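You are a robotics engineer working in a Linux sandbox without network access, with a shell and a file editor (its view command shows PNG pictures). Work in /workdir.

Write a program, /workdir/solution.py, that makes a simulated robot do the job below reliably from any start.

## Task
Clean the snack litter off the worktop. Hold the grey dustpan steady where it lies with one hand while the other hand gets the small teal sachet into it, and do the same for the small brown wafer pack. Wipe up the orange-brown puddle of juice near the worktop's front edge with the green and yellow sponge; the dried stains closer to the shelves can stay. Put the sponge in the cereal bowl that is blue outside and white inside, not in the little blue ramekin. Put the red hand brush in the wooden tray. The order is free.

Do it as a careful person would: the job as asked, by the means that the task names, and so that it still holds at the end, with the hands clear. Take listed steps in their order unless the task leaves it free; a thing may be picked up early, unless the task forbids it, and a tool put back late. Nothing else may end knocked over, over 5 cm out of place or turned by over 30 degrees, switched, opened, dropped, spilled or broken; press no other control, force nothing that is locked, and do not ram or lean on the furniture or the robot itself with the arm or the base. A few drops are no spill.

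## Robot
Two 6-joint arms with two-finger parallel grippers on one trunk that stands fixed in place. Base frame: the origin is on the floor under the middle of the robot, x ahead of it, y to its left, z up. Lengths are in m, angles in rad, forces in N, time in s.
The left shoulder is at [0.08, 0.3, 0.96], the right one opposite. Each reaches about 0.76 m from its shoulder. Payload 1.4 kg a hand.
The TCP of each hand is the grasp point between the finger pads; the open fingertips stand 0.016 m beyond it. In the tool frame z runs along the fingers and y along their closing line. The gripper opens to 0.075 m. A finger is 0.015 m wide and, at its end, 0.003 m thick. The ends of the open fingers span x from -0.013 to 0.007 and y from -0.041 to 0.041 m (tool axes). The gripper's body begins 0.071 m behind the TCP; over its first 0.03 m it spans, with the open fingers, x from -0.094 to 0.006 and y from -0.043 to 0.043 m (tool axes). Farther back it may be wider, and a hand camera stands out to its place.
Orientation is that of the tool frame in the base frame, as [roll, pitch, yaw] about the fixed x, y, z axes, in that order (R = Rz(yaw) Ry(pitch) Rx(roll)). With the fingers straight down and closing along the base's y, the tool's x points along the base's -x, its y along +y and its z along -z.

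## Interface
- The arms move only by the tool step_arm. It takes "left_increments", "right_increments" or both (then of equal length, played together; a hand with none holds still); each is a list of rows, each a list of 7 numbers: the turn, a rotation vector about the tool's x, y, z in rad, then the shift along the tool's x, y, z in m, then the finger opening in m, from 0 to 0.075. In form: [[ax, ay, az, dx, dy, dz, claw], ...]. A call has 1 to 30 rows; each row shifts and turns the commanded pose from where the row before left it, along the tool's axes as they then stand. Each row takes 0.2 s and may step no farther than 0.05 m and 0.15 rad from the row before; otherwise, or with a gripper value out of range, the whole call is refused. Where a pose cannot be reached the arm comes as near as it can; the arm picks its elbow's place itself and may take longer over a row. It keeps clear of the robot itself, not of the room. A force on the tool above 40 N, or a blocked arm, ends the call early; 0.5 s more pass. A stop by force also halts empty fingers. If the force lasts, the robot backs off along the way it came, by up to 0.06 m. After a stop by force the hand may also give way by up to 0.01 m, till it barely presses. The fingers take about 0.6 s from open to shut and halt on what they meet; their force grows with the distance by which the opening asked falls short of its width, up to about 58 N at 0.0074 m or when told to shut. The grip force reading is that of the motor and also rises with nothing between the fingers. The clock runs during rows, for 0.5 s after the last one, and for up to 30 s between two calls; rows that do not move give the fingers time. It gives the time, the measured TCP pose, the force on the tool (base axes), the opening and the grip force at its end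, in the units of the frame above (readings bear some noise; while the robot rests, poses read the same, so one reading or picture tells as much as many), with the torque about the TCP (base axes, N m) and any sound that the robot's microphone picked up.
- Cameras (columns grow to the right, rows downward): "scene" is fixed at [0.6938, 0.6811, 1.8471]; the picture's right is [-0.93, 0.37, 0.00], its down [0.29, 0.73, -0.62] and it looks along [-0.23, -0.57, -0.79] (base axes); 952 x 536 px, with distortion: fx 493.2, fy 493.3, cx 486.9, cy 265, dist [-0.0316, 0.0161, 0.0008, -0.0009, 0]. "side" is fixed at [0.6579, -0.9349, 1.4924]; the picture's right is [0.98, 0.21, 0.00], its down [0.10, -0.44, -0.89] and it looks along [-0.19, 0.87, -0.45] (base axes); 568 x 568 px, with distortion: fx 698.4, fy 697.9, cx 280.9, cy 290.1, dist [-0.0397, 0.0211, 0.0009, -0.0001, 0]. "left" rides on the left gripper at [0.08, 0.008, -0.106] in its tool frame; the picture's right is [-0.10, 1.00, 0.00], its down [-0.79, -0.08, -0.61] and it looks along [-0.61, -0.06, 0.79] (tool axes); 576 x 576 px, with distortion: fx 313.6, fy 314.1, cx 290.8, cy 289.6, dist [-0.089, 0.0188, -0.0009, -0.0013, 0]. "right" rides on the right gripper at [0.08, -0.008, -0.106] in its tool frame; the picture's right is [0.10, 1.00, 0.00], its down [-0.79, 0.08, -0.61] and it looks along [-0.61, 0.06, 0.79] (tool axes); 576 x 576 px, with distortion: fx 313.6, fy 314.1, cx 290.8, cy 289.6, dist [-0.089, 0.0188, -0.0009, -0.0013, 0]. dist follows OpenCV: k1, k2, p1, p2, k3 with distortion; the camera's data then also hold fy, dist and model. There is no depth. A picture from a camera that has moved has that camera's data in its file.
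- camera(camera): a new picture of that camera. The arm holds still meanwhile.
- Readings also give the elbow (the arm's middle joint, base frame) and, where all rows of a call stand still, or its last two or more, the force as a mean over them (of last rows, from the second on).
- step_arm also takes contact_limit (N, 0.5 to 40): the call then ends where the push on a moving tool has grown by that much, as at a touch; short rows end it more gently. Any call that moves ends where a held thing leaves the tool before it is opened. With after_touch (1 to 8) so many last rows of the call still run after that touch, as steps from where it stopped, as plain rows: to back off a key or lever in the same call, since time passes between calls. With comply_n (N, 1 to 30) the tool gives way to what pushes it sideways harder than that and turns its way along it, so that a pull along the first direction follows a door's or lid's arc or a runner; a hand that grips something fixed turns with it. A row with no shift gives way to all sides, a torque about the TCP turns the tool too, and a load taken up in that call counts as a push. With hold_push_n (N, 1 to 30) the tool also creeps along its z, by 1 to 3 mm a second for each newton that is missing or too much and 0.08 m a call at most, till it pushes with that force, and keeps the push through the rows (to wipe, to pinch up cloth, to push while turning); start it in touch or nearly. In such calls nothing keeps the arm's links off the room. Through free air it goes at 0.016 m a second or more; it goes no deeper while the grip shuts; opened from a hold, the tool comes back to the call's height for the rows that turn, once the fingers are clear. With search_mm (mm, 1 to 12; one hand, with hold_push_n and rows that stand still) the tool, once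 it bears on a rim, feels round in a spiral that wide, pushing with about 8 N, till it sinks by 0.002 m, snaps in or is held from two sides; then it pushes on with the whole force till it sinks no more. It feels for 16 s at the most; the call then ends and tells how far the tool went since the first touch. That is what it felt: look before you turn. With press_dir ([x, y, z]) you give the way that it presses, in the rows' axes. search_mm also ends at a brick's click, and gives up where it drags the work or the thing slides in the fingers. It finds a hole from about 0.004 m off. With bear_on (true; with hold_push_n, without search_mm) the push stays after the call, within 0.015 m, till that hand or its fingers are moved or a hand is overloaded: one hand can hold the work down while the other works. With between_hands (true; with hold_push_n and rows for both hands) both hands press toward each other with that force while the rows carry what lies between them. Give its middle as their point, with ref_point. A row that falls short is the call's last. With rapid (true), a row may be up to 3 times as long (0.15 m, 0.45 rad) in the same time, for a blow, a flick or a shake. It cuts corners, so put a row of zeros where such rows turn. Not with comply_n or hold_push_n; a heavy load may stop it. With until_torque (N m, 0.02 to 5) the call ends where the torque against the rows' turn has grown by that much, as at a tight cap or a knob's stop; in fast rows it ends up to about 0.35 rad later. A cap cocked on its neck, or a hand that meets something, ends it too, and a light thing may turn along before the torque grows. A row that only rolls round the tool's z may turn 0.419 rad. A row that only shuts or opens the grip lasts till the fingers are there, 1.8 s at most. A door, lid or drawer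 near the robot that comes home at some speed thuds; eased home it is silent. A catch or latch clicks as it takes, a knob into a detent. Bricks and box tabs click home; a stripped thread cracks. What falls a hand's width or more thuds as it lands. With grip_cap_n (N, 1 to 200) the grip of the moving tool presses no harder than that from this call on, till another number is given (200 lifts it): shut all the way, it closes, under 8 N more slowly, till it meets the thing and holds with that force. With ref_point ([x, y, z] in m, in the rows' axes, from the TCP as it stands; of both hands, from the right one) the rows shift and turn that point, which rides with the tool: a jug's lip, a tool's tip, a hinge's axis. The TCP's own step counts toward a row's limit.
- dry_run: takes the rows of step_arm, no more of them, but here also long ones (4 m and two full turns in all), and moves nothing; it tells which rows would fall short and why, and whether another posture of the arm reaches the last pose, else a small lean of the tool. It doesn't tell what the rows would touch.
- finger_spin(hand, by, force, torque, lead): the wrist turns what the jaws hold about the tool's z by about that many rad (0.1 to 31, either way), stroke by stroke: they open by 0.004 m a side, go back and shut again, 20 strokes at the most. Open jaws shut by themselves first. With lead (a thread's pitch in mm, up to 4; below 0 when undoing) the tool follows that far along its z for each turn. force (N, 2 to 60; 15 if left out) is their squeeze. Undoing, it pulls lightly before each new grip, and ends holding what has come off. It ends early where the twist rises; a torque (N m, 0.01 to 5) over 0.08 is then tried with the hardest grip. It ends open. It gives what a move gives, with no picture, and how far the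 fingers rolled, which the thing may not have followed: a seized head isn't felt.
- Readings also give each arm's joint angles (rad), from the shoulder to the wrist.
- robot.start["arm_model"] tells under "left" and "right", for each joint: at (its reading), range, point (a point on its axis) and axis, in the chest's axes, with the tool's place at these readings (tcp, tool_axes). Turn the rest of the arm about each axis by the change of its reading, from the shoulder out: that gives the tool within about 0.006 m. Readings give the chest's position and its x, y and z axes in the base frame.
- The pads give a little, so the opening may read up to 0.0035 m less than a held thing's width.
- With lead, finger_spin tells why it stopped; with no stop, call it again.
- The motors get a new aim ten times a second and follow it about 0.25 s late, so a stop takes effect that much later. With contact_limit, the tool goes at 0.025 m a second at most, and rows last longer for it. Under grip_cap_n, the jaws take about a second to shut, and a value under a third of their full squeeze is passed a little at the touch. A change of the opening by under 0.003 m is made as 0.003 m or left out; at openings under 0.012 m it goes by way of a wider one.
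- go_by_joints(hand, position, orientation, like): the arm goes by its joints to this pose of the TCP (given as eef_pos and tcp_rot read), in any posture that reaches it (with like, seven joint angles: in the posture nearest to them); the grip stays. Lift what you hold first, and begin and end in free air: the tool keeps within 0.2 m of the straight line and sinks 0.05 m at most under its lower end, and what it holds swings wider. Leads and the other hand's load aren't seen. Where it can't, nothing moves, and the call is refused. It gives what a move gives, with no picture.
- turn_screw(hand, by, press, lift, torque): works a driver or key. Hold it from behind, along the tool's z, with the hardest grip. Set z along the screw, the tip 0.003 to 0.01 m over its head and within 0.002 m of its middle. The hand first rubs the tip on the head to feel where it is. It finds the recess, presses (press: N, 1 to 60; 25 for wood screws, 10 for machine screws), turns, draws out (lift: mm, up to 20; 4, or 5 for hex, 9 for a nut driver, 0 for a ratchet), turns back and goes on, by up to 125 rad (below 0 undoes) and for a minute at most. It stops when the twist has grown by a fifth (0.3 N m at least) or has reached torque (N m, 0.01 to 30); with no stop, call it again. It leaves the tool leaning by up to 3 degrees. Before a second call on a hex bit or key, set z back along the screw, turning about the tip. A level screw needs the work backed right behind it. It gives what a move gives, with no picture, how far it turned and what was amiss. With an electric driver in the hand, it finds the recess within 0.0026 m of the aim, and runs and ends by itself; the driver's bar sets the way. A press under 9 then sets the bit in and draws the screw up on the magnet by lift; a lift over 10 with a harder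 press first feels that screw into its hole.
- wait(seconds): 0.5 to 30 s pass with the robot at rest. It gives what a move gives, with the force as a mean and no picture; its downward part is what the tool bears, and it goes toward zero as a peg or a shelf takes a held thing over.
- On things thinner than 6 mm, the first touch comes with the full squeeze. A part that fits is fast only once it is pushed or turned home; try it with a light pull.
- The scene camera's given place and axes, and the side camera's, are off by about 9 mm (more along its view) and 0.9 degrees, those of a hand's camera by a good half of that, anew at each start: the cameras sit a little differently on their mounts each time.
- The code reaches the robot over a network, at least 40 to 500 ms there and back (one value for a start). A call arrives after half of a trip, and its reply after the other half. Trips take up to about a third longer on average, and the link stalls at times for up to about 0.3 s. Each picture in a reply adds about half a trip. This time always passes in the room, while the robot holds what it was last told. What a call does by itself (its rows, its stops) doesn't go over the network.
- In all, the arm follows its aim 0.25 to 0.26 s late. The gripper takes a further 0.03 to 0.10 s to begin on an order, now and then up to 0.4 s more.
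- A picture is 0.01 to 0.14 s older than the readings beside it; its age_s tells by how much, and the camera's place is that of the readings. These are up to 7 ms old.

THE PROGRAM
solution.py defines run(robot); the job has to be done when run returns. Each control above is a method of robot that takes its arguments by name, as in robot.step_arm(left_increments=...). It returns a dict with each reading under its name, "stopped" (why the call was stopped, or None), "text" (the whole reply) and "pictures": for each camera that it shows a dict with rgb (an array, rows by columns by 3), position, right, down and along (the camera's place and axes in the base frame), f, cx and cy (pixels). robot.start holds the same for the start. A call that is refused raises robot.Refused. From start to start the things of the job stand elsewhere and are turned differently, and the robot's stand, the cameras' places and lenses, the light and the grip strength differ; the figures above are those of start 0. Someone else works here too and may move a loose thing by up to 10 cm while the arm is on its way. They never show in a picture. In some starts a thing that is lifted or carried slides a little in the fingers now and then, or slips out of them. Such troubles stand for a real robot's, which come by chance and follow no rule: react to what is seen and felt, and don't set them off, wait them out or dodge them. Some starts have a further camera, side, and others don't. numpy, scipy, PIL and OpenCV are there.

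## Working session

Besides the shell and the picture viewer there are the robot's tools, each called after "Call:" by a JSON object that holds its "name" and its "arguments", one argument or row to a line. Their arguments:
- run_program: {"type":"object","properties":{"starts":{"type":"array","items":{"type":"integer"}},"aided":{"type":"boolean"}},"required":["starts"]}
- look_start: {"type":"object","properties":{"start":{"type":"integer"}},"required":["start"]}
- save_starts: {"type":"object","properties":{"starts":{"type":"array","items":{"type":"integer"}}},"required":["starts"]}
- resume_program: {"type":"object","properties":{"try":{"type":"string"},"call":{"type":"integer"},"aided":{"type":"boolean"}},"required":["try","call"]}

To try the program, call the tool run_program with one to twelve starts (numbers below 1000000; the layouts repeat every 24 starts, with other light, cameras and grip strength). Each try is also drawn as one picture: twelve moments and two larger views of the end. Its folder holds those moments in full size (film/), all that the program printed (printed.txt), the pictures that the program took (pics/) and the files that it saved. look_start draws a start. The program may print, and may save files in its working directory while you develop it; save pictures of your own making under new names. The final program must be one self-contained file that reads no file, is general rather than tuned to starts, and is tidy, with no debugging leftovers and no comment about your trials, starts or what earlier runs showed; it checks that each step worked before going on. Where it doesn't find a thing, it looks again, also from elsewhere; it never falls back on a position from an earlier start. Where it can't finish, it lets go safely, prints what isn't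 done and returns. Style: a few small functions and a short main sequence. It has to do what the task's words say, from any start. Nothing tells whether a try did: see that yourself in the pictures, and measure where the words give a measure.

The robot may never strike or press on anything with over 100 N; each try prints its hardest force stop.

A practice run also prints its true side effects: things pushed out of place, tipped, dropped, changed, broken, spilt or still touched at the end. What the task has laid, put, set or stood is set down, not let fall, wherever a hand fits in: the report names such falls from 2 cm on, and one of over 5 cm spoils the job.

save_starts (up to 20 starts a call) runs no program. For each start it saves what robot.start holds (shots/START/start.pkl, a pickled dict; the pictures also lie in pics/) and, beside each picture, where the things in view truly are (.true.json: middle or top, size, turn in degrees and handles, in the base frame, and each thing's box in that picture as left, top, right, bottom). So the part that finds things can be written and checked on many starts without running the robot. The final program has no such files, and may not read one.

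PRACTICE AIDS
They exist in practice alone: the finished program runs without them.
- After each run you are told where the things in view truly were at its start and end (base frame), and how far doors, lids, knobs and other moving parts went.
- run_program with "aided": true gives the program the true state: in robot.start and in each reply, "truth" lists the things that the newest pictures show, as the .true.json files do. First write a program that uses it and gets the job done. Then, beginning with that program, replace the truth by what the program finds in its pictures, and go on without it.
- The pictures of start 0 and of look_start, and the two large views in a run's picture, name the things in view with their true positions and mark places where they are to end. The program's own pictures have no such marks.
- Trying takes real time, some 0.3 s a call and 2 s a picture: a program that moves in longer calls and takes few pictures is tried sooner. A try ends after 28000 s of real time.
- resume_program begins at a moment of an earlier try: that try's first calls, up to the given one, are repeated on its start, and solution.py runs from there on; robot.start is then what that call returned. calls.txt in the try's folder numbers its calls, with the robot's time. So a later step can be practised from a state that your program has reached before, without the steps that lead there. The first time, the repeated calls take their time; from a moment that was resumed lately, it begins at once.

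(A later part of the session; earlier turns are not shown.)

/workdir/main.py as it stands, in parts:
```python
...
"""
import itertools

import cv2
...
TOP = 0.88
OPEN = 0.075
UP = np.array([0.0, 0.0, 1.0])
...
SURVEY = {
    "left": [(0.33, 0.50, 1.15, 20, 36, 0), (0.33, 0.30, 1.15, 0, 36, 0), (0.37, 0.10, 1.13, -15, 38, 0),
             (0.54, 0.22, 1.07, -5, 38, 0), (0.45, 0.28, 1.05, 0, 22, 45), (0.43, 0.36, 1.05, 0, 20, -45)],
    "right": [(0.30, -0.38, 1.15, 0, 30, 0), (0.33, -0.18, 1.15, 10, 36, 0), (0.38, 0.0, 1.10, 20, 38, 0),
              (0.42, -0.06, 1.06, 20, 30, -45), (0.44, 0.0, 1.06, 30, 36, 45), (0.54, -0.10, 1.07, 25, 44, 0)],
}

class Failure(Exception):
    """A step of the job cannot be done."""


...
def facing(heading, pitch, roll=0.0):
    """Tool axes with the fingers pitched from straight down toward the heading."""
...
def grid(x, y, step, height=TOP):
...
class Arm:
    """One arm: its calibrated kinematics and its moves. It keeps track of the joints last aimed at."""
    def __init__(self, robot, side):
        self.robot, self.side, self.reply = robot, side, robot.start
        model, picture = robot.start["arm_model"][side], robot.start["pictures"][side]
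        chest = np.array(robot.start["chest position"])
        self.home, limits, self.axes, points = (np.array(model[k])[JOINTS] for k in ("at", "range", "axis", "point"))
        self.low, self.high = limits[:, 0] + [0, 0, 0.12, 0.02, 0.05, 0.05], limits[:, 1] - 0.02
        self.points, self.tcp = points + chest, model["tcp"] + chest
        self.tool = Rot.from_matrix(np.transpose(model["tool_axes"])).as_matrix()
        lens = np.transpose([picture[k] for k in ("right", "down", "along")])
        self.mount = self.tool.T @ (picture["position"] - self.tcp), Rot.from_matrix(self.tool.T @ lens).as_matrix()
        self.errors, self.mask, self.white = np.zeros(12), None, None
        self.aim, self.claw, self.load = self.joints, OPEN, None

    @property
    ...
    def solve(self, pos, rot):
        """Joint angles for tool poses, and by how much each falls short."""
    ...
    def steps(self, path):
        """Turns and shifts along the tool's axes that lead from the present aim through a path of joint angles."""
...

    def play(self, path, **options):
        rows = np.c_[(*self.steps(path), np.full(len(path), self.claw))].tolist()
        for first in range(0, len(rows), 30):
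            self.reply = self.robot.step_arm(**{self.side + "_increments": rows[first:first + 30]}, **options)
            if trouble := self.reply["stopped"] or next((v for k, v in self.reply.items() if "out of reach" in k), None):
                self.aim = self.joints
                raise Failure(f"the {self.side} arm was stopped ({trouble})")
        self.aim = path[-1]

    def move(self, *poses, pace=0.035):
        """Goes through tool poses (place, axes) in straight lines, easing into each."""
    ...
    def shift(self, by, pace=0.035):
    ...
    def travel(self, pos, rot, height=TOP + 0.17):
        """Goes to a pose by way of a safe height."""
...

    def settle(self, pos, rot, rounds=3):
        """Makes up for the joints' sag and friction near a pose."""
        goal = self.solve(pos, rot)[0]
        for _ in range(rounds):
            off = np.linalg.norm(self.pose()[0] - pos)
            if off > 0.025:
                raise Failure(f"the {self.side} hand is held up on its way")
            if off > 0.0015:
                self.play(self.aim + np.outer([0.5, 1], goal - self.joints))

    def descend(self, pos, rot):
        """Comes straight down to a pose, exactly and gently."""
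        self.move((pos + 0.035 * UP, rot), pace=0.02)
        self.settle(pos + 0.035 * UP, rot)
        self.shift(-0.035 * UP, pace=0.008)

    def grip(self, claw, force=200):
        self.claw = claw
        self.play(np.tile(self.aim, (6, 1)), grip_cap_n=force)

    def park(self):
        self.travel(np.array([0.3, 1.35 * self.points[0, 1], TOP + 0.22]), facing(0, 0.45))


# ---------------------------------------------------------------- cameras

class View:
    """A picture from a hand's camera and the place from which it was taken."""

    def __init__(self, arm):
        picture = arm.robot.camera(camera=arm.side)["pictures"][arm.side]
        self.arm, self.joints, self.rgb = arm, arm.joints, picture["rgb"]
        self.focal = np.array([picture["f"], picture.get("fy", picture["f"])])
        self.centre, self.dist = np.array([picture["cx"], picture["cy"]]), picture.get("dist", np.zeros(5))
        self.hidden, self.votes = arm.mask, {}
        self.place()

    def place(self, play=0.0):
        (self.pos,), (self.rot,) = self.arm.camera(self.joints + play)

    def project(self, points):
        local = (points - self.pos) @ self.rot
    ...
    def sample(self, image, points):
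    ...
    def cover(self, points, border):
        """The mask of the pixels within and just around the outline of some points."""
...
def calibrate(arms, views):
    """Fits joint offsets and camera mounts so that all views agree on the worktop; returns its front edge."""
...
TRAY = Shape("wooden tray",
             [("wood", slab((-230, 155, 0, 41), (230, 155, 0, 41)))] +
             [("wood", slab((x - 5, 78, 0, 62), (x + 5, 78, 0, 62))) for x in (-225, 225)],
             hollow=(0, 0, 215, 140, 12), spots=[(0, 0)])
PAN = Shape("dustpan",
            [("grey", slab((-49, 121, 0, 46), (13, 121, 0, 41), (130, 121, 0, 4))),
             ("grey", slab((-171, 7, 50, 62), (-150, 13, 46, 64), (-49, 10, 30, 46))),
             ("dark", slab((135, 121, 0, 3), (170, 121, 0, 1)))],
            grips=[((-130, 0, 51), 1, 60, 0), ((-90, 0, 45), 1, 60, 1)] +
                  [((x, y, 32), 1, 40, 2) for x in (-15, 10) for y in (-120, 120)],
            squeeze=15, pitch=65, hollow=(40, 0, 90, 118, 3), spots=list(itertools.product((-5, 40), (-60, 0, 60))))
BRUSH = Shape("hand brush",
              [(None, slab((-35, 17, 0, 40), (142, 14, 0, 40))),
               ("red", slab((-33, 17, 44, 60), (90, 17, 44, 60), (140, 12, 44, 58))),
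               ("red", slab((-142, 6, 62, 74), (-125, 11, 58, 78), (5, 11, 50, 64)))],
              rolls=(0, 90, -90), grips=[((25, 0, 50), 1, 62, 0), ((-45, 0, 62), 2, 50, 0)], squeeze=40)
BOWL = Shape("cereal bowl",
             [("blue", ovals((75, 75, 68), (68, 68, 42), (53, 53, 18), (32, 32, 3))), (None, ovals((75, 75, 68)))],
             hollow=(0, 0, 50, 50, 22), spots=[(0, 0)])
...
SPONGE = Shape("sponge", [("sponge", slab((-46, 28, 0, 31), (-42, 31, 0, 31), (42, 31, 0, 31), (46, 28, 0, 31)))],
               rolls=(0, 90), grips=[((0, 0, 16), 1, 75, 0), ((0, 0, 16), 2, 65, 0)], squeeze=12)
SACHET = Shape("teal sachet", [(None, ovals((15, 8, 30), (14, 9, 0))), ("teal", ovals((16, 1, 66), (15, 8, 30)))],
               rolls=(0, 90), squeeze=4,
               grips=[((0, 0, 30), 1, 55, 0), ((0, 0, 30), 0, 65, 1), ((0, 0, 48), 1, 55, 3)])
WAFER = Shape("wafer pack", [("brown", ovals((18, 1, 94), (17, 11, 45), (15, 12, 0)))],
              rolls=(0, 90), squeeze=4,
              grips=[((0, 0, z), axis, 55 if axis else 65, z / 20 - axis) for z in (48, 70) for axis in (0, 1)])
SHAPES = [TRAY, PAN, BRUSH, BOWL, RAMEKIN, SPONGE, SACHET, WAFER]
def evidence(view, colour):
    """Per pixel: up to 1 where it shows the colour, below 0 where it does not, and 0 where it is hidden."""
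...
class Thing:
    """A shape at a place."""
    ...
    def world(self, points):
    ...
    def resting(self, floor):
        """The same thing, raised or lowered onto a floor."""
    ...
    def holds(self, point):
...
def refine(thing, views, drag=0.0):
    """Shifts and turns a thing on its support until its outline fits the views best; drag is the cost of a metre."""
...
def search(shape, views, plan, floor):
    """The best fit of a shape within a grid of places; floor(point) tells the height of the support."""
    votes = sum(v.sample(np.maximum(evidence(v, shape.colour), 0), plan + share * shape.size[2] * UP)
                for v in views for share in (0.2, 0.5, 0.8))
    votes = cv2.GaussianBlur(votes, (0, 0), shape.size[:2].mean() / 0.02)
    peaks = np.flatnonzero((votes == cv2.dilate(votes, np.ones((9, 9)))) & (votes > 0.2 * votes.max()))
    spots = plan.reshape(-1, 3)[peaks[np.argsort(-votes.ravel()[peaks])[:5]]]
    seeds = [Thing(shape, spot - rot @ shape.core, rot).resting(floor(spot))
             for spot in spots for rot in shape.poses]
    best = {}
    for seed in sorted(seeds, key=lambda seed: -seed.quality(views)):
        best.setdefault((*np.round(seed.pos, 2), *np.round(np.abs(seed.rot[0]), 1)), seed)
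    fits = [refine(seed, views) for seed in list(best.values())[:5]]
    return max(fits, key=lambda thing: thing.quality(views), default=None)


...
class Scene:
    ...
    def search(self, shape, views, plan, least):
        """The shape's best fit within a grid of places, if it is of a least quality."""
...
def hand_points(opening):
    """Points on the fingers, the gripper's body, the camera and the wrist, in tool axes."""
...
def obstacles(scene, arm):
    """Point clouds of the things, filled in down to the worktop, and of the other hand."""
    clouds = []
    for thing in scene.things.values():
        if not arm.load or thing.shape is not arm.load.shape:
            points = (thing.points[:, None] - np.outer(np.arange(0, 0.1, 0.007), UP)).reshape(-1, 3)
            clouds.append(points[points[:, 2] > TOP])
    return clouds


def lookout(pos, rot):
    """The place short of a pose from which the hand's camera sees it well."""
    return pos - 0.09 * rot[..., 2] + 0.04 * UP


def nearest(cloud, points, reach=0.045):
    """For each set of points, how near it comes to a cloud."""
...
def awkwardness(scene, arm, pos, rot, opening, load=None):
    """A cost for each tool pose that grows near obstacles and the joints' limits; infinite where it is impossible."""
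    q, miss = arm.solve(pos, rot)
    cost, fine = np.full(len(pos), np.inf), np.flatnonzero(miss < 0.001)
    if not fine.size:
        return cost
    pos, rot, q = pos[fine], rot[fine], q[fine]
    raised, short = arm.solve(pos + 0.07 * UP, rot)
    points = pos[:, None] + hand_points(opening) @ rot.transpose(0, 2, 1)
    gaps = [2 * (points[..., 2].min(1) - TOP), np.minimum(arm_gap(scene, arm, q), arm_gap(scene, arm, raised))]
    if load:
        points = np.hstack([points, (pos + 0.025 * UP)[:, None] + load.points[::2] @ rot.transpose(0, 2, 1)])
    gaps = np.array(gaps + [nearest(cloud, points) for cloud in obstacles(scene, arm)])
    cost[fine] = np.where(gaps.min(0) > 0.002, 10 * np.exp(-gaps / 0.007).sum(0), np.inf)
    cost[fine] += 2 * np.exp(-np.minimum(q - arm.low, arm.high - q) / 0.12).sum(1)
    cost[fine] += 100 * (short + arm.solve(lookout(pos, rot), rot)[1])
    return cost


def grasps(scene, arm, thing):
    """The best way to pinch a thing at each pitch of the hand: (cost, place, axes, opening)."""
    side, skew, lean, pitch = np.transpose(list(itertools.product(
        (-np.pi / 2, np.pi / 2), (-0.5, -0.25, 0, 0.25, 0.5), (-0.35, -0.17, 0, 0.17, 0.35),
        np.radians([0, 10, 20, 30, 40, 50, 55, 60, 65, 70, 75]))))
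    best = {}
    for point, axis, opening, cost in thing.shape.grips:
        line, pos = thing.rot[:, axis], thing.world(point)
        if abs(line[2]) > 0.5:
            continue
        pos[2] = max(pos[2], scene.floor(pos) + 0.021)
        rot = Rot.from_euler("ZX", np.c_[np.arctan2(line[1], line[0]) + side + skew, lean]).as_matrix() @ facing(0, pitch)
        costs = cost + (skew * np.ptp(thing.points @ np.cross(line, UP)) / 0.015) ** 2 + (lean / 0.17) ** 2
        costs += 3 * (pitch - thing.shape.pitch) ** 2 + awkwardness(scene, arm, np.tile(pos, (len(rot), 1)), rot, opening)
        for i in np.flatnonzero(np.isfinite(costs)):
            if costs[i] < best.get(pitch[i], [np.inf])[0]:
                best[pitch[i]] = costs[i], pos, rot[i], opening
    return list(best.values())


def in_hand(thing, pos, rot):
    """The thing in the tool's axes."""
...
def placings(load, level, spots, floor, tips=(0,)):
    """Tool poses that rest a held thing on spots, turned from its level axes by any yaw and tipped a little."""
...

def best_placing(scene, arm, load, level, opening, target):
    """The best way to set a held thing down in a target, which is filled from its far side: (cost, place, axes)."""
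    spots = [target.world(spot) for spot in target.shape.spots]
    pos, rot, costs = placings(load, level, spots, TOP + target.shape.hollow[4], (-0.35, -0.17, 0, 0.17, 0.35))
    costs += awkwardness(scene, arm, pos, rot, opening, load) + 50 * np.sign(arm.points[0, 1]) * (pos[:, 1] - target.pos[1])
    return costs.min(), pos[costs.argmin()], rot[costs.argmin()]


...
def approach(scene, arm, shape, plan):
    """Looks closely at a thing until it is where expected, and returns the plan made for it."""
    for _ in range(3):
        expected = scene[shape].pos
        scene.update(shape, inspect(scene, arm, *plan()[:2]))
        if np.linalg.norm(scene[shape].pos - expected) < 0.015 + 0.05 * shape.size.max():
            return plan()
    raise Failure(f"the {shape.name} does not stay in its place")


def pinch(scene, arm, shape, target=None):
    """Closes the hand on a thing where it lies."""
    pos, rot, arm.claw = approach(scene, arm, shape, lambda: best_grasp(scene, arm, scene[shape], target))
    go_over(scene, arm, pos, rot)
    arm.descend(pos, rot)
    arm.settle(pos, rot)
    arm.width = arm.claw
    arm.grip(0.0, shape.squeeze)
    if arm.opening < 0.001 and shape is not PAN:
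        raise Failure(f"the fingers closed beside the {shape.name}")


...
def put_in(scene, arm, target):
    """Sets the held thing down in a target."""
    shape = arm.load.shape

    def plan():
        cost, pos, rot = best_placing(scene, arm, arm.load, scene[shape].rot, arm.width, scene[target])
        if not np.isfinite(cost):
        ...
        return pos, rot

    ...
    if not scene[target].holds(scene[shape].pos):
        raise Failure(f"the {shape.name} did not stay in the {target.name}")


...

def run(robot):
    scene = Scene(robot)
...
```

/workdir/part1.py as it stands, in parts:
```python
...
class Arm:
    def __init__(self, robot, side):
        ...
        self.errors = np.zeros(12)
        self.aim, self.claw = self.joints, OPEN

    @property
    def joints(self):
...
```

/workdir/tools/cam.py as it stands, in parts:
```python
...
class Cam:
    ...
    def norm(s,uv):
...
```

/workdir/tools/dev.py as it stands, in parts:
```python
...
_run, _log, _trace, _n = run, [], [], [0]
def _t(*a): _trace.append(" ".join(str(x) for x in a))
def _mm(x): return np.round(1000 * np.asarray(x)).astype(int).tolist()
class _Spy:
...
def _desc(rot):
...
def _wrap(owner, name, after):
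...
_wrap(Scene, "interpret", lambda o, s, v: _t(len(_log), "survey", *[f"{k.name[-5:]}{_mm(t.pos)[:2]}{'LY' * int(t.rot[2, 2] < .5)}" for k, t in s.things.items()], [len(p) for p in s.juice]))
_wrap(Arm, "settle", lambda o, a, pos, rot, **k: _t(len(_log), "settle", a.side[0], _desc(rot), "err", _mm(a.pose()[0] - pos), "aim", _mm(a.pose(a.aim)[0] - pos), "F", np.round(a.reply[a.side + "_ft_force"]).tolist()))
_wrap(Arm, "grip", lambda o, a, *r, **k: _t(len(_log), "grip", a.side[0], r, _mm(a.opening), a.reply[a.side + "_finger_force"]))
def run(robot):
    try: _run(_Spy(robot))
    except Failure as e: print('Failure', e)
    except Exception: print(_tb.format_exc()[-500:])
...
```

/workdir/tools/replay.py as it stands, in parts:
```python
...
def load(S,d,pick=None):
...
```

View /workdir/view/a.png

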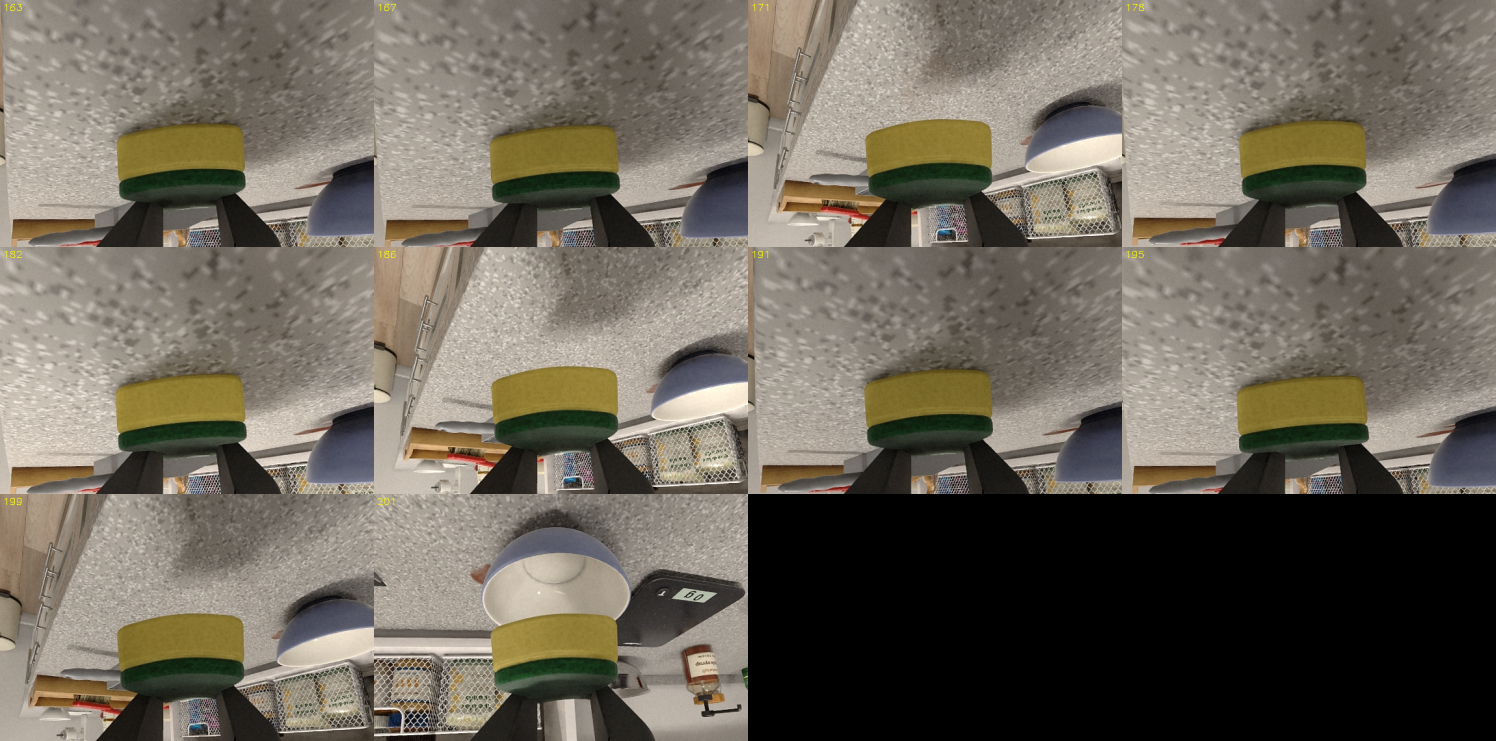

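```bash
cd /workdir && cp -r src src_012 && python3 - <<'E'
import re
def sub(f,a,b):
    s=open(f).read(); assert s.count(a)==1,(f,a,s.count(a)); open(f,'w').write(s.replace(a,b))
sub('src/a_base.py','import itertools\n','import collections\nimport contextlib\nimport itertools\n')
f='src/b_arm.py'
sub(f,'''        self.aim, self.claw, self.load = self.joints, OPEN, None
''','''        self.aim, self.claw = self.joints, OPEN
        self.grasp, self.load = None, None
''')
sub(f,'''    def play(self, path, **options):
        rows = np.c_[(*self.steps(path), np.full(len(path), self.claw))].tolist()
''','''    def play(self, path, claws=None, **options):
        rows = np.c_[(*self.steps(path), np.full(len(path), self.claw) if claws is None else claws)].tolist()
''')
sub(f,'''    def settle(self, pos, rot, rounds=3):''','''    def settle(self, pos, rot):''')
sub(f,'range(rounds)','range(3)')
sub(f,'''        self.shift(-0.035 * UP, pace=0.008)

    def grip(self, claw, force=200):
        self.claw = claw
        self.play(np.tile(self.aim, (6, 1)), grip_cap_n=force)
''','''        self.shift(-0.035 * UP, pace=0.008)
        self.settle(pos, rot)

    def grip(self, force):
        self.claw = 0.0
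        self.play(np.tile(self.aim, (6, 1)), grip_cap_n=force)

    def release(self):
        """Opens the fingers slowly and draws them up."""
        if self.grasp:
            self.claw, self.grasp, self.load = self.grasp.opening, None, None
            self.play(np.tile(self.aim, (10, 1)), np.linspace(np.clip(self.opening, 0.012, self.claw), self.claw, 10))
            self.shift(0.04 * UP, pace=0.015)
''')
sub('src/a_base.py','''class Failure(Exception):''','''Grasp = collections.namedtuple("Grasp", "pos rot opening")


class Failure(Exception):''')
f='src/d_things.py'
sub(f,'grips=[((0, 0, 16), 1, 75, 0), ((0, 0, 16), 2, 65, 0)]','grips=[((0, 0, 23), 1, 75, 0), ((0, 0, 16), 2, 65, 0)]')
sub(f,'itertools.product((-5, 40), (-60, 0, 60))','itertools.product((0, 20, 40), (-60, 0, 60))')
f='src/f_plan.py'
sub(f,'''def lookout(pos, rot):
    """The place short of a pose from which the hand's camera sees it well."""
    return pos - 0.09 * rot[..., 2] + 0.04 * UP


''','')
sub(f,'filled in down to the worktop, and of the other hand.','filled in down to the worktop.')
sub(f,'''    cost[fine] += 100 * (short + arm.solve(lookout(pos, rot), rot)[1])
    return cost
''','''    cost[fine] += 100 * short
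    return cost


def cheapest(costs, purpose):
    if not np.isfinite(costs).any():
        raise Failure(f"there is no room to {purpose}")
    return np.unravel_index(np.argmin(costs), np.shape(costs))


def viewpoints(scene, arm, place, rot):
    """Tool poses from which the camera sees a place: from aside, if the hand is empty, then about as the axes face."""
    swing, pitch = np.transpose(list(itertools.product(np.linspace(-1.5, 1.5, 11), np.radians([20, 30, 40, 50, 60]))))
    heading = np.arctan2(-rot[0, 1], rot[1, 1]) + swing
    axes = facing(heading, pitch)
    pos = place - 0.23 * facing(heading, pitch + (0.07 if arm.load else 0.2))[..., 2] - axes @ arm.mount[0]
    costs = awkwardness(scene, arm, pos, axes, OPEN, arm.load) + 3 * (pitch - min(np.arccos(-rot[2, 2]), 0.8)) ** 2
    last = costs + 3 * np.abs(swing)
    pairs = costs[:, None] + last + 8 * np.abs(np.abs(swing[:, None] - swing) - 0.9)
    return [(pos[i], axes[i]) for i in cheapest(last if arm.load else pairs, "look closely")]
''')
s=open(f).read()
s=s[:s.index('def best_placing')]+'''def fillings(scene, arm, load, opening, target):
    """Ways to set a held thing down in a target, which is filled from its far side: places, axes and costs."""
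    spots = [target.world(spot) for spot in target.shape.spots]
    pos, rot, costs = placings(load, scene[load.shape].rot, spots, TOP + target.shape.hollow[4], np.linspace(-0.35, 0.35, 5))
    costs += 50 * np.sign(arm.points[0, 1]) * (pos[:, 1] - target.pos[1]) + 30 * (pos - target.pos) @ target.rot[:, 0]
    return pos, rot, costs + awkwardness(scene, arm, pos, rot, opening, load)


def best_placing(scene, arm, target):
    pos, rot, costs = fillings(scene, arm, arm.load, arm.grasp.opening, scene[target])
    best = cheapest(costs, f"put the {arm.load.shape.name} in the {target.name}")
    return pos[best], rot[best]


def best_grasp(scene, arm, shape, target):
    """The best way to pinch a thing so that it can then be set down in the target, if there is one."""
    found = grasps(scene, arm, scene[shape])
    costs = [cost + (fillings(scene, arm, in_hand(scene[shape], pos, rot), opening, scene[target])[2].min() if target else 0)
             for cost, (pos, rot, opening) in found]
    return found[cheapest(costs, f"grip the {shape.name}")[0]][1]


def best_strokes(scene, arm):
    """A zigzag of tool places that takes the held sponge over the juice, and the tool's axes."""
    low, high = np.vstack(scene.juice).min(0), np.vstack(scene.juice).max(0)
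    zigzag = np.array([(0, 0), (-1, -1), (1, -1), (1, 0), (-1, 0), (-1, 1), (1, 1), (0, 0)])
    strokes = np.c_[zigzag * np.maximum((high - low)[:2] / 2 - 0.018, 0.012), np.zeros(len(zigzag))]
    pos, rot, costs = placings(arm.load, scene[SPONGE].rot, [(low + high) / 2], TOP)
    costs += np.max([awkwardness(scene, arm, pos + stroke, rot, arm.opening, arm.load) for stroke in strokes], 0)
    best = cheapest(costs, "wipe")
    return pos[best] + strokes, rot[best]


'''
s=s.replace("best[pitch[i]] = costs[i], pos, rot[i], opening","best[pitch[i]] = costs[i], Grasp(pos, rot[i], opening)")
s=s.replace("The best way to pinch a thing at each pitch of the hand: (cost, place, axes, opening).","The best grasp of a thing at each pitch of the hand, with its cost.")
s=s.replace("scene.floor(pos) + 0.021","scene.floor(thing.shape, pos) + 0.021")
open(f,'w').write(s)
sub('src/d_things.py','floor(point) tells the height of the support','floor(shape, point) tells the height of its support')
sub('src/d_things.py','.resting(floor(spot))','.resting(floor(shape, spot))')
E
cat > src/e_scene.py <<'E'
# ---------------------------------------------------------------- what is known of the worktop

def find_juice(views, plan):
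    """The patches of a grid that have the juice's colour in most views, each as an array of places."""
    seen = sum(v.sample(np.float32(~v.hidden), plan) for v in views)
    wet = sum(v.sample(np.float32(evidence(v, "juice") > 0), plan) for v in views)
    count, labels = cv2.connectedComponents(cv2.morphologyEx(np.uint8(wet > 0.6 * seen + 0.1), cv2.MORPH_OPEN, np.ones((3, 3))))
    return [plan[labels == label] for label in range(1, count)]


class Scene:
    """Both arms, the things as last seen, the place of the spill and the juice that is left of it."""

    def __init__(self, robot):
        self.arms = self.left, self.right = Arm(robot, "left"), Arm(robot, "right")
        self.things, self.edge, self.spill, self.juice = {}, None, None, []

    def __getitem__(self, shape):
        if shape not in self.things:
            raise Failure(f"the {shape.name} is not to be seen")
        return self.things[shape]

    def inside(self, shape, target):
        return shape in self.things and target in self.things and self[target].holds(self[shape].pos)

    def floor(self, shape, point):
        """The height of what a shape would rest on at a point."""
        holders = [t for t in self.things.values() if t.shape.spots and not shape.spots and t.holds(point)]
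        return TOP + max([t.shape.hollow[4] for t in holders], default=0)

    def survey(self, sideways):
        """Views the whole worktop with both hands and finds everything anew."""
        views = []
        for arm in self.arms:
            for x, y, z, *angles in SURVEY[arm.side]:
                arm.travel(np.array([x, y + sideways, z]), facing(*np.radians(angles)))
                views.append(View(arm))
            arm.park()
        self.edge = self.edge or calibrate(self.arms, views)
        self.interpret(views)

    def interpret(self, views):
        self.locate_juice(views)
        for shape in SHAPES:
            span = (-0.7, 0.25) if shape in (TRAY, PAN, BRUSH) else (-0.2, 0.75)
            self.locate(shape, views, grid((self.edge - 0.02, self.edge + 0.47), span, 0.005), -0.1)

    def update(self, shape, views):
        """Finds a thing again near where it was."""
        x, y = self[shape].pos[:2, None] + [-0.16, 0.16]
        if not self.locate(shape, views, grid(x, y, 0.004), 0.1):
            raise Failure(f"the {shape.name} is not where it was")

    def locate(self, shape, views, plan, least):
        """Finds a thing within a grid of places; it stays as it lay unless another fit is clearly better."""
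        if shape is WAFER:
            also_brown = [self.things[other].points for other in (TRAY, BRUSH) if other in self.things] + self.juice
            for view, points in itertools.product(views, also_brown):
                votes = evidence(view, "brown")
                votes[view.cover(points, 5) & (votes > 0)] = -0.1
        fits = [(thing.quality(views), thing) for thing in search(shape, views, plan, self.floor)]
        if shape in self.things:
            same = refine(self.things.pop(shape), views, drag=2)
            fits.append((1.25 * same.quality(views), same))
        quality, thing = max(fits, key=lambda fit: fit[0], default=(least, None))
        if quality > least:
            self.things[shape] = thing
        return quality > least

    def locate_juice(self, views):
        """The spill is the biggest patch of juice near the front edge; from then on only its place is looked at."""
        if self.spill is None:
            patches = find_juice(views, grid((self.edge - 0.02, self.edge + 0.22), (-0.1, 0.7), 0.002))
            self.juice = sorted((p for p in patches if len(p) > 200 and p[:, 0].mean() > self.edge + 0.025), key=len)[-1:]
            for patch in self.juice:
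                low, high = patch.min(0) - 0.02, patch.max(0) + 0.02
                self.spill = grid((max(low[0], self.edge), high[0]), (low[1], high[1]), 0.002)
        else:
            self.juice = find_juice(views, self.spill)


E
cat > src/g_job.py <<'E'
# ---------------------------------------------------------------- handling

def go_over(scene, arm, pos, rot):
    """Takes the hand and its load to a pose, or over it, at a height that clears everything on the way."""
    here, held = arm.pose()
    points = np.vstack([hand_points(OPEN), *([arm.load.points] if arm.load else [])])
    hang = -min((points @ held[2]).min(), (points @ rot[2]).min())
    way, cloud = cKDTree(np.linspace(here[:2], pos[:2], 20)), np.vstack(obstacles(scene, arm))
    height = cloud[way.query(cloud[:, :2])[0] < 0.17, 2].max(initial=TOP + 0.02) + hang + 0.025
    arm.travel(np.r_[pos[:2], max(pos[2], height)], rot, height)


def inspect(scene, arm, place, rot):
    """Close views of a place."""
    views = []
    for pose in viewpoints(scene, arm, place, rot):
        go_over(scene, arm, *pose)
        views.append(View(arm))
    return views


def approach(scene, arm, shape, plan):
    """Looks closely at a thing until it is where expected, and returns the plan made for it."""
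    for _ in range(3):
        expected = scene[shape].pos
        scene.update(shape, inspect(scene, arm, *plan()[:2]))
        if np.linalg.norm(scene[shape].pos - expected) < 0.015 + 0.05 * shape.size.max():
            return plan()
    raise Failure(f"the {shape.name} does not stay in its place")


def pinch(scene, arm, shape, target=None):
    """Closes the hand on a thing where it lies."""
    grasp = approach(scene, arm, shape, lambda: best_grasp(scene, arm, shape, target))
    arm.claw = grasp.opening
    go_over(scene, arm, grasp.pos, grasp.rot)
    arm.descend(grasp.pos, grasp.rot)
    arm.grasp = grasp
    arm.grip(shape.squeeze)
    if arm.opening < 0.0007:
        raise Failure(f"the fingers closed beside the {shape.name}")


def pick_up(scene, arm, shape, target):
    pinch(scene, arm, shape, target)
    arm.load = in_hand(scene[shape], *arm.pose())
    arm.shift(0.03 * UP, pace=0.015)


def set_down(scene, arm, pos, rot):
    go_over(scene, arm, pos, rot)
    arm.descend(pos + 0.002 * UP, rot)
    scene.things[arm.load.shape] = Thing(arm.load.shape, pos + rot @ arm.load.pos, rot @ arm.load.rot)
    arm.release()


def put_in(scene, arm, target):
    """Sets the held thing down in a target and checks that it stays there."""
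    shape, plan = arm.load.shape, lambda: best_placing(scene, arm, target)
    pos, rot = plan() if target is PAN else approach(scene, arm, target, plan)
    set_down(scene, arm, pos, rot)
    scene.update(shape, inspect(scene, arm, scene[shape].pos, rot))
    if not scene.inside(shape, target):
        raise Failure(f"the {shape.name} did not stay in the {target.name}")


def wipe(scene, arm):
    """Rubs the held sponge over the juice, more firmly each time, until none is to be seen."""
    for depth in (0.005, 0.007, 0.009, 0.011):
        if not scene.juice:
            return
        strokes, rot = best_strokes(scene, arm)
        go_over(scene, arm, strokes[0], rot)
        arm.descend(strokes[0], rot)
        aim, axes = arm.pose(arm.aim)
        arm.move(*[(aim + stroke - strokes[0] - depth * UP, axes) for stroke in strokes], pace=0.015)
        scene.locate_juice(inspect(scene, arm, scene.spill.mean((0, 1)), rot))


def withdraw(scene, mishaps):
    """Puts back what is carried, lets go and takes both hands out of the way, as far as each of these can be done."""
    for arm in scene.arms:
        if arm.load:
            with contextlib.suppress(*mishaps):
                set_down(scene, arm, arm.grasp.pos, arm.grasp.rot)
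        for step in (arm.release, arm.park):
            with contextlib.suppress(*mishaps):
                step()


# ---------------------------------------------------------------- the job

def chores(scene):
    """The things that are still to be dealt with and their targets, in a handy order."""
    litter = sorted((SACHET, WAFER), key=lambda shape: scene[shape].pos[0] if shape in scene.things else np.inf)
    listed = [(BRUSH, TRAY), *((shape, PAN) for shape in litter), (SPONGE, BOWL)]
    wet = scene.spill is None or bool(scene.juice)
    return [(shape, target) for shape, target in listed if not scene.inside(shape, target) or (shape is SPONGE and wet)]


def do_chore(scene, shape, target):
    """Takes a thing to its target: litter while the right hand holds the dustpan, the sponge by way of the juice."""
    arm = scene.right if shape is BRUSH else scene.left
    if target is PAN and not scene.right.grasp:
        pinch(scene, scene.right, PAN)
    elif target is not PAN and scene.right.grasp:
        scene.right.release()
        scene.right.park()
    pick_up(scene, arm, shape, target)
    if shape is SPONGE:
        wipe(scene, arm)
    put_in(scene, arm, target)


def run(robot):
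    scene, tries, mishaps = Scene(robot), collections.Counter(), (Failure, robot.Refused)
    for sideways in itertools.islice(itertools.cycle((0, 0.02, -0.02)), ROUNDS):
        try:
            scene.survey(sideways)
            due = [chore for chore in chores(scene) if tries[chore] < TRIES]
            if not due:
                break
            for chore in sorted(due, key=lambda chore: tries[chore] // 2):
                tries[chore] += 1
                do_chore(scene, *chore)
        except mishaps as mishap:
            print(f"Starting over: {mishap}")
        withdraw(scene, mishaps)
    for shape, target in chores(scene):
        print(f"Not done: {'wiping up the juice, then ' * (shape is SPONGE)}the {shape.name} into the {target.name}")
E
python3 - <<'E'
def sub(f,a,b):
    s=open(f).read(); assert s.count(a)==1,(f,a,s.count(a)); open(f,'w').write(s.replace(a,b))
import os; os.chdir('/workdir')
sub('src/a_base.py','UP = np','ROUNDS, TRIES = 12, 4\nUP = np')
sub('src/c_cam.py','''        self.place()

    def place''','''        self.place()
        if arm.load:
            pos, rot = arm.pose()
            self.hidden = self.hidden | self.cover(pos + arm.load.points @ rot.T, 20)

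    def place''')
sub('src/d_things.py','''    fits = [refine(seed, views) for seed in list(best.values())[:5]]
    return max(fits, key=lambda thing: thing.quality(views), default=None)''','''    return [refine(seed, views) for seed in list(best.values())[:5]]''')
sub('src/d_things.py','The best fit of a shape within','The best fits of a shape within')
f='tools/dev.py'
sub(f,'''_wrap(Arm, "settle", lambda o, a, pos, rot, **k: _t(len(_log), "settle",''','''_wrap(Arm, "descend", lambda o, a, pos, rot, **k: _t(len(_log), "down", _mm(pos - TOP * UP),''')
sub(f,'''def run(robot):''','''_wrap(Scene, "locate_juice", lambda o, s, v: _t(len(_log), "juice", [len(p) for p in s.juice]))
_wrap(globals(), "do_chore", lambda o, s, a, b: _t(len(_log), "done", a.name, "t", s.left.reply["time_s"]))
_wrap(globals(), "viewpoints", lambda o, s, a, *r: _t(len(_log), "look", a.side[0], *[_desc(p[1]) for p in o]))
_wrap(Scene, "survey", lambda *a: 0)
def run(robot):''')
sub(f,'''    try: _run(_Spy(robot))
''','''    import io
    try:
        with contextlib.redirect_stdout(io.StringIO()) as _o: _run(_Spy(robot))
        _trace.extend("  " + l if l.startswith("Not") else l for l in _o.getvalue().splitlines())
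''')
E
cat tools/rp.py; python3 tools/build.py tools/dev.py; python3 -m pyflakes main.py 2>/dev/null; python3 -c "import main"
```

```text
"""offline helpers for main.py on the survey logs"""
import sys,pickle,time,os;sys.path[:0]=['/workdir','/workdir/tools']
import numpy as np,cv2,main as S
from replay import load;from mont import mont
np.set_printoptions(suppress=True,precision=3,linewidth=170)
NAMES={'teal sachet':'mint sachet'}
STARTS=(0,1,2,3,4,7,8,10,12,15,19,21)
def get(s):
    d=f'runs/005_start{s}';r,arms,views,T=load(S,d)
    sc=S.Scene(r);sc.arms=sc.left,sc.right=arms
    if not os.path.exists(d+'/cal2.pkl'):
        e=S.calibrate(arms,views);pickle.dump((e,[(a.errors,a.mask,a.white) for a in arms],[(v.pos,v.rot) for v in views]),open(d+'/cal2.pkl','wb'))
    sc.edge,A,V=pickle.load(open(d+'/cal2.pkl','rb'))
    for a,x in zip(arms,A): a.errors,a.mask,a.white=x
    for v,x in zip(views,V): v.pos,v.rot=x;v.hidden=v.arm.mask
    return sc,views,T
def draw(v,things,rows=330):
    im=v.rgb[...,::-1].copy()
    for t in things:
        for _,rings in t.shape.parts:
            cv2.polylines(im,[cv2.convexHull(np.int32(16*v.project(t.world(np.vstack(rings)))))],True,(0,255,255),1,cv2.LINE_AA,4)
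    return im[:rows]
```

Call:
{"name": "run_program", "arguments": {
  "starts": [1,8]
}}

```text
start 1: the program ran to its end; ended at 905 s after 492 calls; force stops 0; side effects: none; picture: runs/013_start1/film.png
truly, at the start (base frame, m): dustpan middle [0.542, 0.05, 0.912], turned 0.0 degrees; mint sachet middle [0.544, 0.303, 0.913], turned -40.0 degrees; wafer pack middle [0.762, 0.218, 0.927], turned 119.0 degrees; sponge middle [0.404, 0.453, 0.896]; cereal bowl middle [0.693, 0.386, 0.914], turned -171.0 degrees; hand brush middle [0.479, -0.125, 0.919], turned 0.0 degrees; wooden tray middle [0.585, -0.33, 0.911], turned 0.0 degrees; flour scoop middle [0.48, -0.6, 0.901], turned -70.0 degrees; kitchen scale tare button middle [0.664, 0.535, 0.899], slid to -0.0 (shut 0.0, open 0.002)
truly, at the end (base frame, m): dustpan middle [0.544, 0.056, 0.912], turned 1.0 degrees; mint sachet middle [0.565, 0.121, 0.916]; wafer pack middle [0.544, 0.002, 0.929]; sponge middle [0.701, 0.388, 0.922], turned -1.0 degrees; cereal bowl middle [0.693, 0.386, 0.914], turned -171.0 degrees; hand brush middle [0.486, -0.123, 0.919], turned 0.0 degrees; wooden tray middle [0.585, -0.33, 0.911], turned 0.0 degrees; flour scoop middle [0.48, -0.6, 0.901], turned -70.0 degrees; jar lid middle [0.7, -0.58, 0.972], turned -90.0 degrees; kitchen scale tare button middle [0.664, 0.535, 0.899], slid to -0.0 (shut 0.0, open 0.002)
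truly, parts that move: kitchen scale tare button slides from 0 (shut) to 2 (open) mm: -0 at the start, -0 to -0 on the way, -0 at the end; top right pantry counter drawer slides from 0 (shut) to 705 (open) mm: 0 at the start, 0 to 0 on the way, 0 at the end; dial turns from 0 (shut) to 355 (open) degrees: 0 at the start, 0 to 0 on the way, 0 at the end; middle pantry counter cupboard door turns from 0 (shut) to 94 (open) degrees: 0 at the start, 0 to 0 on the way, 0 at the end; left pantry counter cupboard door turns from 0 (shut) to 94 (open) degrees: 0 at the start, 0 to 0 on the way, 0 at the end
38 see wooden tray MOVED [716, -242, 911] d [137, 107] y-87 q0.51/0.73 
  FAIL 42 descend the right hand is held up on its way
93 see wooden tray MOVED [728, -337, 911] d [150, 13] y-87 q0.53/0.71 
95 see wooden tray MOVED [730, -392, 911] d [2, -56] y-40 q0.36/0.46 
97 see wooden tray MOVED [896, -350, 911] d [166, 42] y-49 q0.23/0.57 
  FAIL 97 do_chore the wooden tray does not stay in its place
  LOST 202 wafer pack -0.07
  LOST 276 sponge -0.33

start 8: the program ran to its end; ended at 672 s after 351 calls; force stops 0; side effects: none; picture: runs/013_start8/film.png
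truly, at the start (base frame, m): dustpan middle [0.65, 0.014, 0.912], turned 179.0 degrees; mint sachet middle [0.544, 0.175, 0.913], turned -42.0 degrees; wafer pack middle [0.658, 0.226, 0.927], turned -36.0 degrees; sponge middle [0.483, 0.44, 0.896]; cereal bowl middle [0.65, 0.34, 0.914], turned -90.0 degrees; hand brush middle [0.529, -0.175, 0.919], turned 0.0 degrees; wooden tray middle [0.635, -0.38, 0.911], turned 0.0 degrees; flour scoop middle [0.53, -0.65, 0.901], turned -70.0 degrees; kitchen scale tare button middle [0.714, 0.485, 0.899], slid to -0.0 (shut 0.0, open 0.002)
truly, at the end (base frame, m): dustpan middle [0.652, 0.022, 0.912], turned 179.0 degrees; mint sachet middle [0.658, 0.082, 0.916]; wafer pack middle [0.617, 0.078, 0.93]; sponge middle [0.654, 0.34, 0.921], turned -179.0 degrees; cereal bowl middle [0.65, 0.34, 0.914], turned -90.0 degrees; hand brush middle [0.631, -0.387, 0.907], turned -36.0 degrees; wooden tray middle [0.635, -0.38, 0.911], turned 0.0 degrees; flour scoop middle [0.53, -0.65, 0.901], turned -70.0 degrees
truly, parts that move: kitchen scale tare button slides from 0 (shut) to 2 (open) mm: -0 at the start, -0 to -0 on the way, -0 at the end; top right pantry counter drawer slides from 0 (shut) to 705 (open) mm: 0 at the start, 0 to 0 on the way, 0 at the end; dial turns from 0 (shut) to 355 (open) degrees: 0 at the start, 0 to 0 on the way, 0 at the end; second right pantry counter drawer slides from 0 (shut) to 705 (open) mm: 0 at the start, 0 to 0 on the way, 0 at the end; left pantry counter cupboard door turns from 0 (shut) to 94 (open) degrees: 0 at the start, 0 to 0 on the way, 0 at the end; middle pantry counter cupboard door turns from 0 (shut) to 94 (open) degrees: 0 at the start, 0 to 0 on the way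, 0 at the end
43 see wooden tray MOVED [809, -570, 911] d [177, -184] y99 q0.35/0.71 
  FAIL 43 do_chore there is no room to put the hand brush in the wooden tray
239 see sponge MOVED [685, 334, 918] d [27, 0] y1 q0.14/0.24 
  FAIL 267 do_chore the sponge is not to be seen
  FAIL 295 do_chore the sponge is not to be seen
  FAIL 323 do_chore the sponge is not to be seen
  Not done: wiping up the juice, then the sponge into the cereal bowl
```

```bash
cd /workdir; cut -c1-150 runs/013_start1/trace.txt | head -90; ls runs/013_start1/o*.jpg | xargs -n1 -d'\n' basename | tr '\n' ' '
```

```text
26 juice [973]
26 survey  tray[580, -350] stpan[546, 31] brush[483, -141]  bowl[713, 366] mekin[548, 743] ponge[421, 438] achet[552, 283]  pack[771, 193] [973]
26 look r p40 h50 l0 p40 h-2 l0
30 see hand brush  [483, -140, 919] d [0, 1] y-0 q0.50/0.51 
34 down [508, -141, 50] r p40 h-2 l0 err [1, 0, 1] aim [1, -2, -7] F [-0.0, 0.0, 2.0]
35 grip r (40,) 36 38.1
36 look r p60 h43 l0
38 see wooden tray MOVED [716, -242, 911] d [137, 107] y-87 q0.51/0.73 
38 look r p60 h-2 l0
40 see wooden tray  [716, -242, 911] d [0, 0] y-0 q0.47/0.47 
  FAIL 42 descend the right hand is held up on its way
51 down [508, -141, 52] r p40 h-2 l0 err [0, 1, 0] aim [8, 3, 6] F [-5.0, -3.0, -2.0]
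80 juice [960]
80 survey  tray[577, -350] stpan[546, 31] brush[483, -139]  bowl[713, 366] mekin[548, 745] ponge[420, 439] achet[552, 284]  pack[770, 194] [960]
80 look r p40 h50 l-0 p40 h-1 l0
84 see hand brush  [483, -138, 919] d [0, 1] y0 q0.50/0.51 
89 down [508, -138, 50] r p40 h-1 l0 err [-1, 0, 1] aim [1, -2, -9] F [0.0, 1.0, 3.0]
90 grip r (40,) 36 36.9
91 look r p60 h44 l0
93 see wooden tray MOVED [728, -337, 911] d [150, 13] y-87 q0.53/0.71 
93 look r p60 h-1 l-0
95 see wooden tray MOVED [730, -392, 911] d [2, -56] y-40 q0.36/0.46 
95 look r p60 h-18 l0
97 see wooden tray MOVED [896, -350, 911] d [166, 42] y-49 q0.23/0.57 
  FAIL 97 do_chore the wooden tray does not stay in its place
106 down [508, -138, 52] r p40 h-1 l0 err [0, 0, -1] aim [10, 3, 9] F [-5.0, -3.0, -3.0]
135 juice [966]
135 survey  tray[579, -349] stpan[546, 32] brush[484, -138]  bowl[712, 367] mekin[547, 746] ponge[420, 439] achet[552, 283]  pack[771, 193] [966]
135 look r p50 h50 l0 p50 h-1 l0
139 see dustpan  [552, 39, 912] d [6, 7] y0 q0.14/0.18 
143 down [423, 41, 51] r p55 h-1 l0 err [1, 0, 0] aim [0, -2, -8] F [0.0, 0.0, 2.0]
144 grip r (15,) 22 10.6
144 look l p40 h-0 l0 p50 h-52 l0
148 see teal sachet  [552, 284, 913] d [0, 1] y6 q0.37/0.41 
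157 down [552, 284, 30] l p30 h-45 l0 err [-1, 0, -1] aim [1, -3, -3] F [-6.0, -1.0, -0.0]
158 grip l (4,) 3 5.5
167 down [573, 98, 33] l p30 h-46 l-0 err [-3, 1, -2] aim [-1, -2, 9] F [3.0, 0.0, -1.0]
169 look l p60 h-80 l0 p40 h-28 l0
173 see teal sachet  [569, 101, 916] d [-4, 3] y-3 q0.21/0.27 
173 done teal sachet t 325.7
173 look l p60 h12 l0 p60 h-22 l0
177 see wafer pack  [772, 194, 927] d [2, 1] y-4 q0.31/0.33 
186 down [772, 194, 70] l p70 h-26 l0 err [0, 0, -5] aim [0, 0, -11] F [-4.0, 0.0, 2.0]
187 grip l (4,) 3 5.7
196 down [551, -22, 66] l p59 h-71 l-1 err [1, 0, 6] aim [-2, -3, -14] F [-3.0, 2.0, 4.0]
198 look l p60 h-88 l0 p50 h-71 l-0
  LOST 202 wafer pack -0.07
232 juice [847]
232 survey  tray[579, -349] stpan[552, 39] brush[484, -138]  bowl[712, 367] mekin[547, 747] ponge[420, 439] achet[569, 102]  pack[547, -14] [847]
232 look l p40 h22 l-0 p40 h-30 l0
236 see sponge  [421, 440, 896] d [1, 1] y-0 q0.61/0.63 
243 down [421, 440, 23] l p40 h-30 l0 err [-2, 0, -2] aim [2, -1, -2] F [-2.0, -1.0, 1.0]
244 grip l (12,) 41 7.2
249 down [456, 281, 24] l p40 h-31 l-0 err [1, 1, 1] aim [-1, -1, -6] F [-1.0, 2.0, 2.0]
250 look l p40 h-31 l0
252 juice [9, 33]
259 down [461, 306, 24] l p40 h-31 l-0 err [1, 0, 1] aim [1, -1, -7] F [-2.0, 0.0, 2.0]
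260 look l p40 h-31 l0
262 juice []
262 look l p60 h-1 l-0
264 see cereal bowl  [714, 366, 912] d [2, -1] y0 q0.68/0.70 
270 down [712, 366, 62] l p60 h-1 l-0 err [1, 1, 1] aim [1, -2, -11] F [0.0, 0.0, 1.0]
272 look l p60 h34 l0 p60 h-18 l-0
  LOST 276 sponge -0.33
304 juice []
304 survey  tray[579, -349] stpan[551, 39] brush[485, -138]  bowl[713, 366] mekin[547, 744] ponge[769, 375]LY achet[568, 102]  pack[547, -14] []
  FAIL 304 do_chore there is no room to grip the sponge
332 juice []
332 survey  tray[579, -349] stpan[551, 39] brush[485, -138]  bowl[712, 366] mekin[546, 747] ponge[791, 383] achet[569, 101]  pack[547, -14] []
332 look r p40 h50 l-0 p40 h-1 l0
336 see hand brush  [485, -137, 919] d [0, 1] y-0 q0.50/0.51 
340 down [510, -138, 50] r p40 h-1 l0 err [0, 0, 1] aim [-1, 0, -7] F [3.0, 1.0, 4.0]
341 grip r (40,) 36 36.9
342 look r p60 h44 l0
344 see wooden tray MOVED [713, -318, 911] d [134, 31] y93 q0.51/0.68 
344 look r p60 h-1 l0
346 see wooden tray MOVED [762, -343, 911] d [49, -25] y-45 q0.42/0.53 
  FAIL 346 do_chore there is no room to put the hand brush in the wooden tray
354 down [510, -138, 52] r p40 h-1 l0 err [0, 0, 0] aim [8, 4, 8] F [-5.0, -2.0, -2.0]
383 juice []
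383 survey  tray[578, -348] stpan[551, 39] brush[486, -139]  bowl[712, 366] mekin[547, 747] ponge[787, 384] achet[569, 101]  pack[547, -15] []
383 look r p40 h50 l-0 p40 h-1 l-0
387 see hand brush  [486, -139, 918] d [0, 1] y-0 q0.50/0.51 
392 down [511, -139, 50] r p40 h-2 l0 err [0, -1, 1] aim [-2, 0, -8] F [1.0, 1.0, 3.0]
393 grip r (40,) 36 37.3
394 look r p60 h44 l0
396 see wooden tray MOVED [715, -341, 911] d [137, 8] y93 q0.50/0.67 
396 look r p60 h-1 l0
398 see wooden tray MOVED [762, -372, 911] d [48, -32] y-60 q0.36/0.51 
  FAIL 398 do_chore there is no room to put the hand brush in the wooden tray
o030_0brush.jpg o030_1brush.jpg o038_0 tray.jpg o040_0 tray.jpg o084_0brush.jpg o084_1brush.jpg o093_0 tray.jpg o095_0 tray.jpg o097_0 tray.jpg o139_0stpan.jpg o139_1stpan.jpg o148_0achet.jpg o148_1achet.jpg o173_0achet.jpg o173_1achet.jpg o177_0 pack.jpg o177_1 pack.jpg o202_0 pack.jpg o202_1 pack.jpg o236_0ponge.jpg o236_1ponge.jpg o264_0 bowl.jpg o276_0ponge.jpg o276_1ponge.jpg o336_0brush.jpg o336_1brush.jpg o344_0 tray.jpg o346_0 tray.jpg o387_0brush.jpg o387_1brush.jpg o396_0 tray.jpg o398_0 tray.jpg 
```

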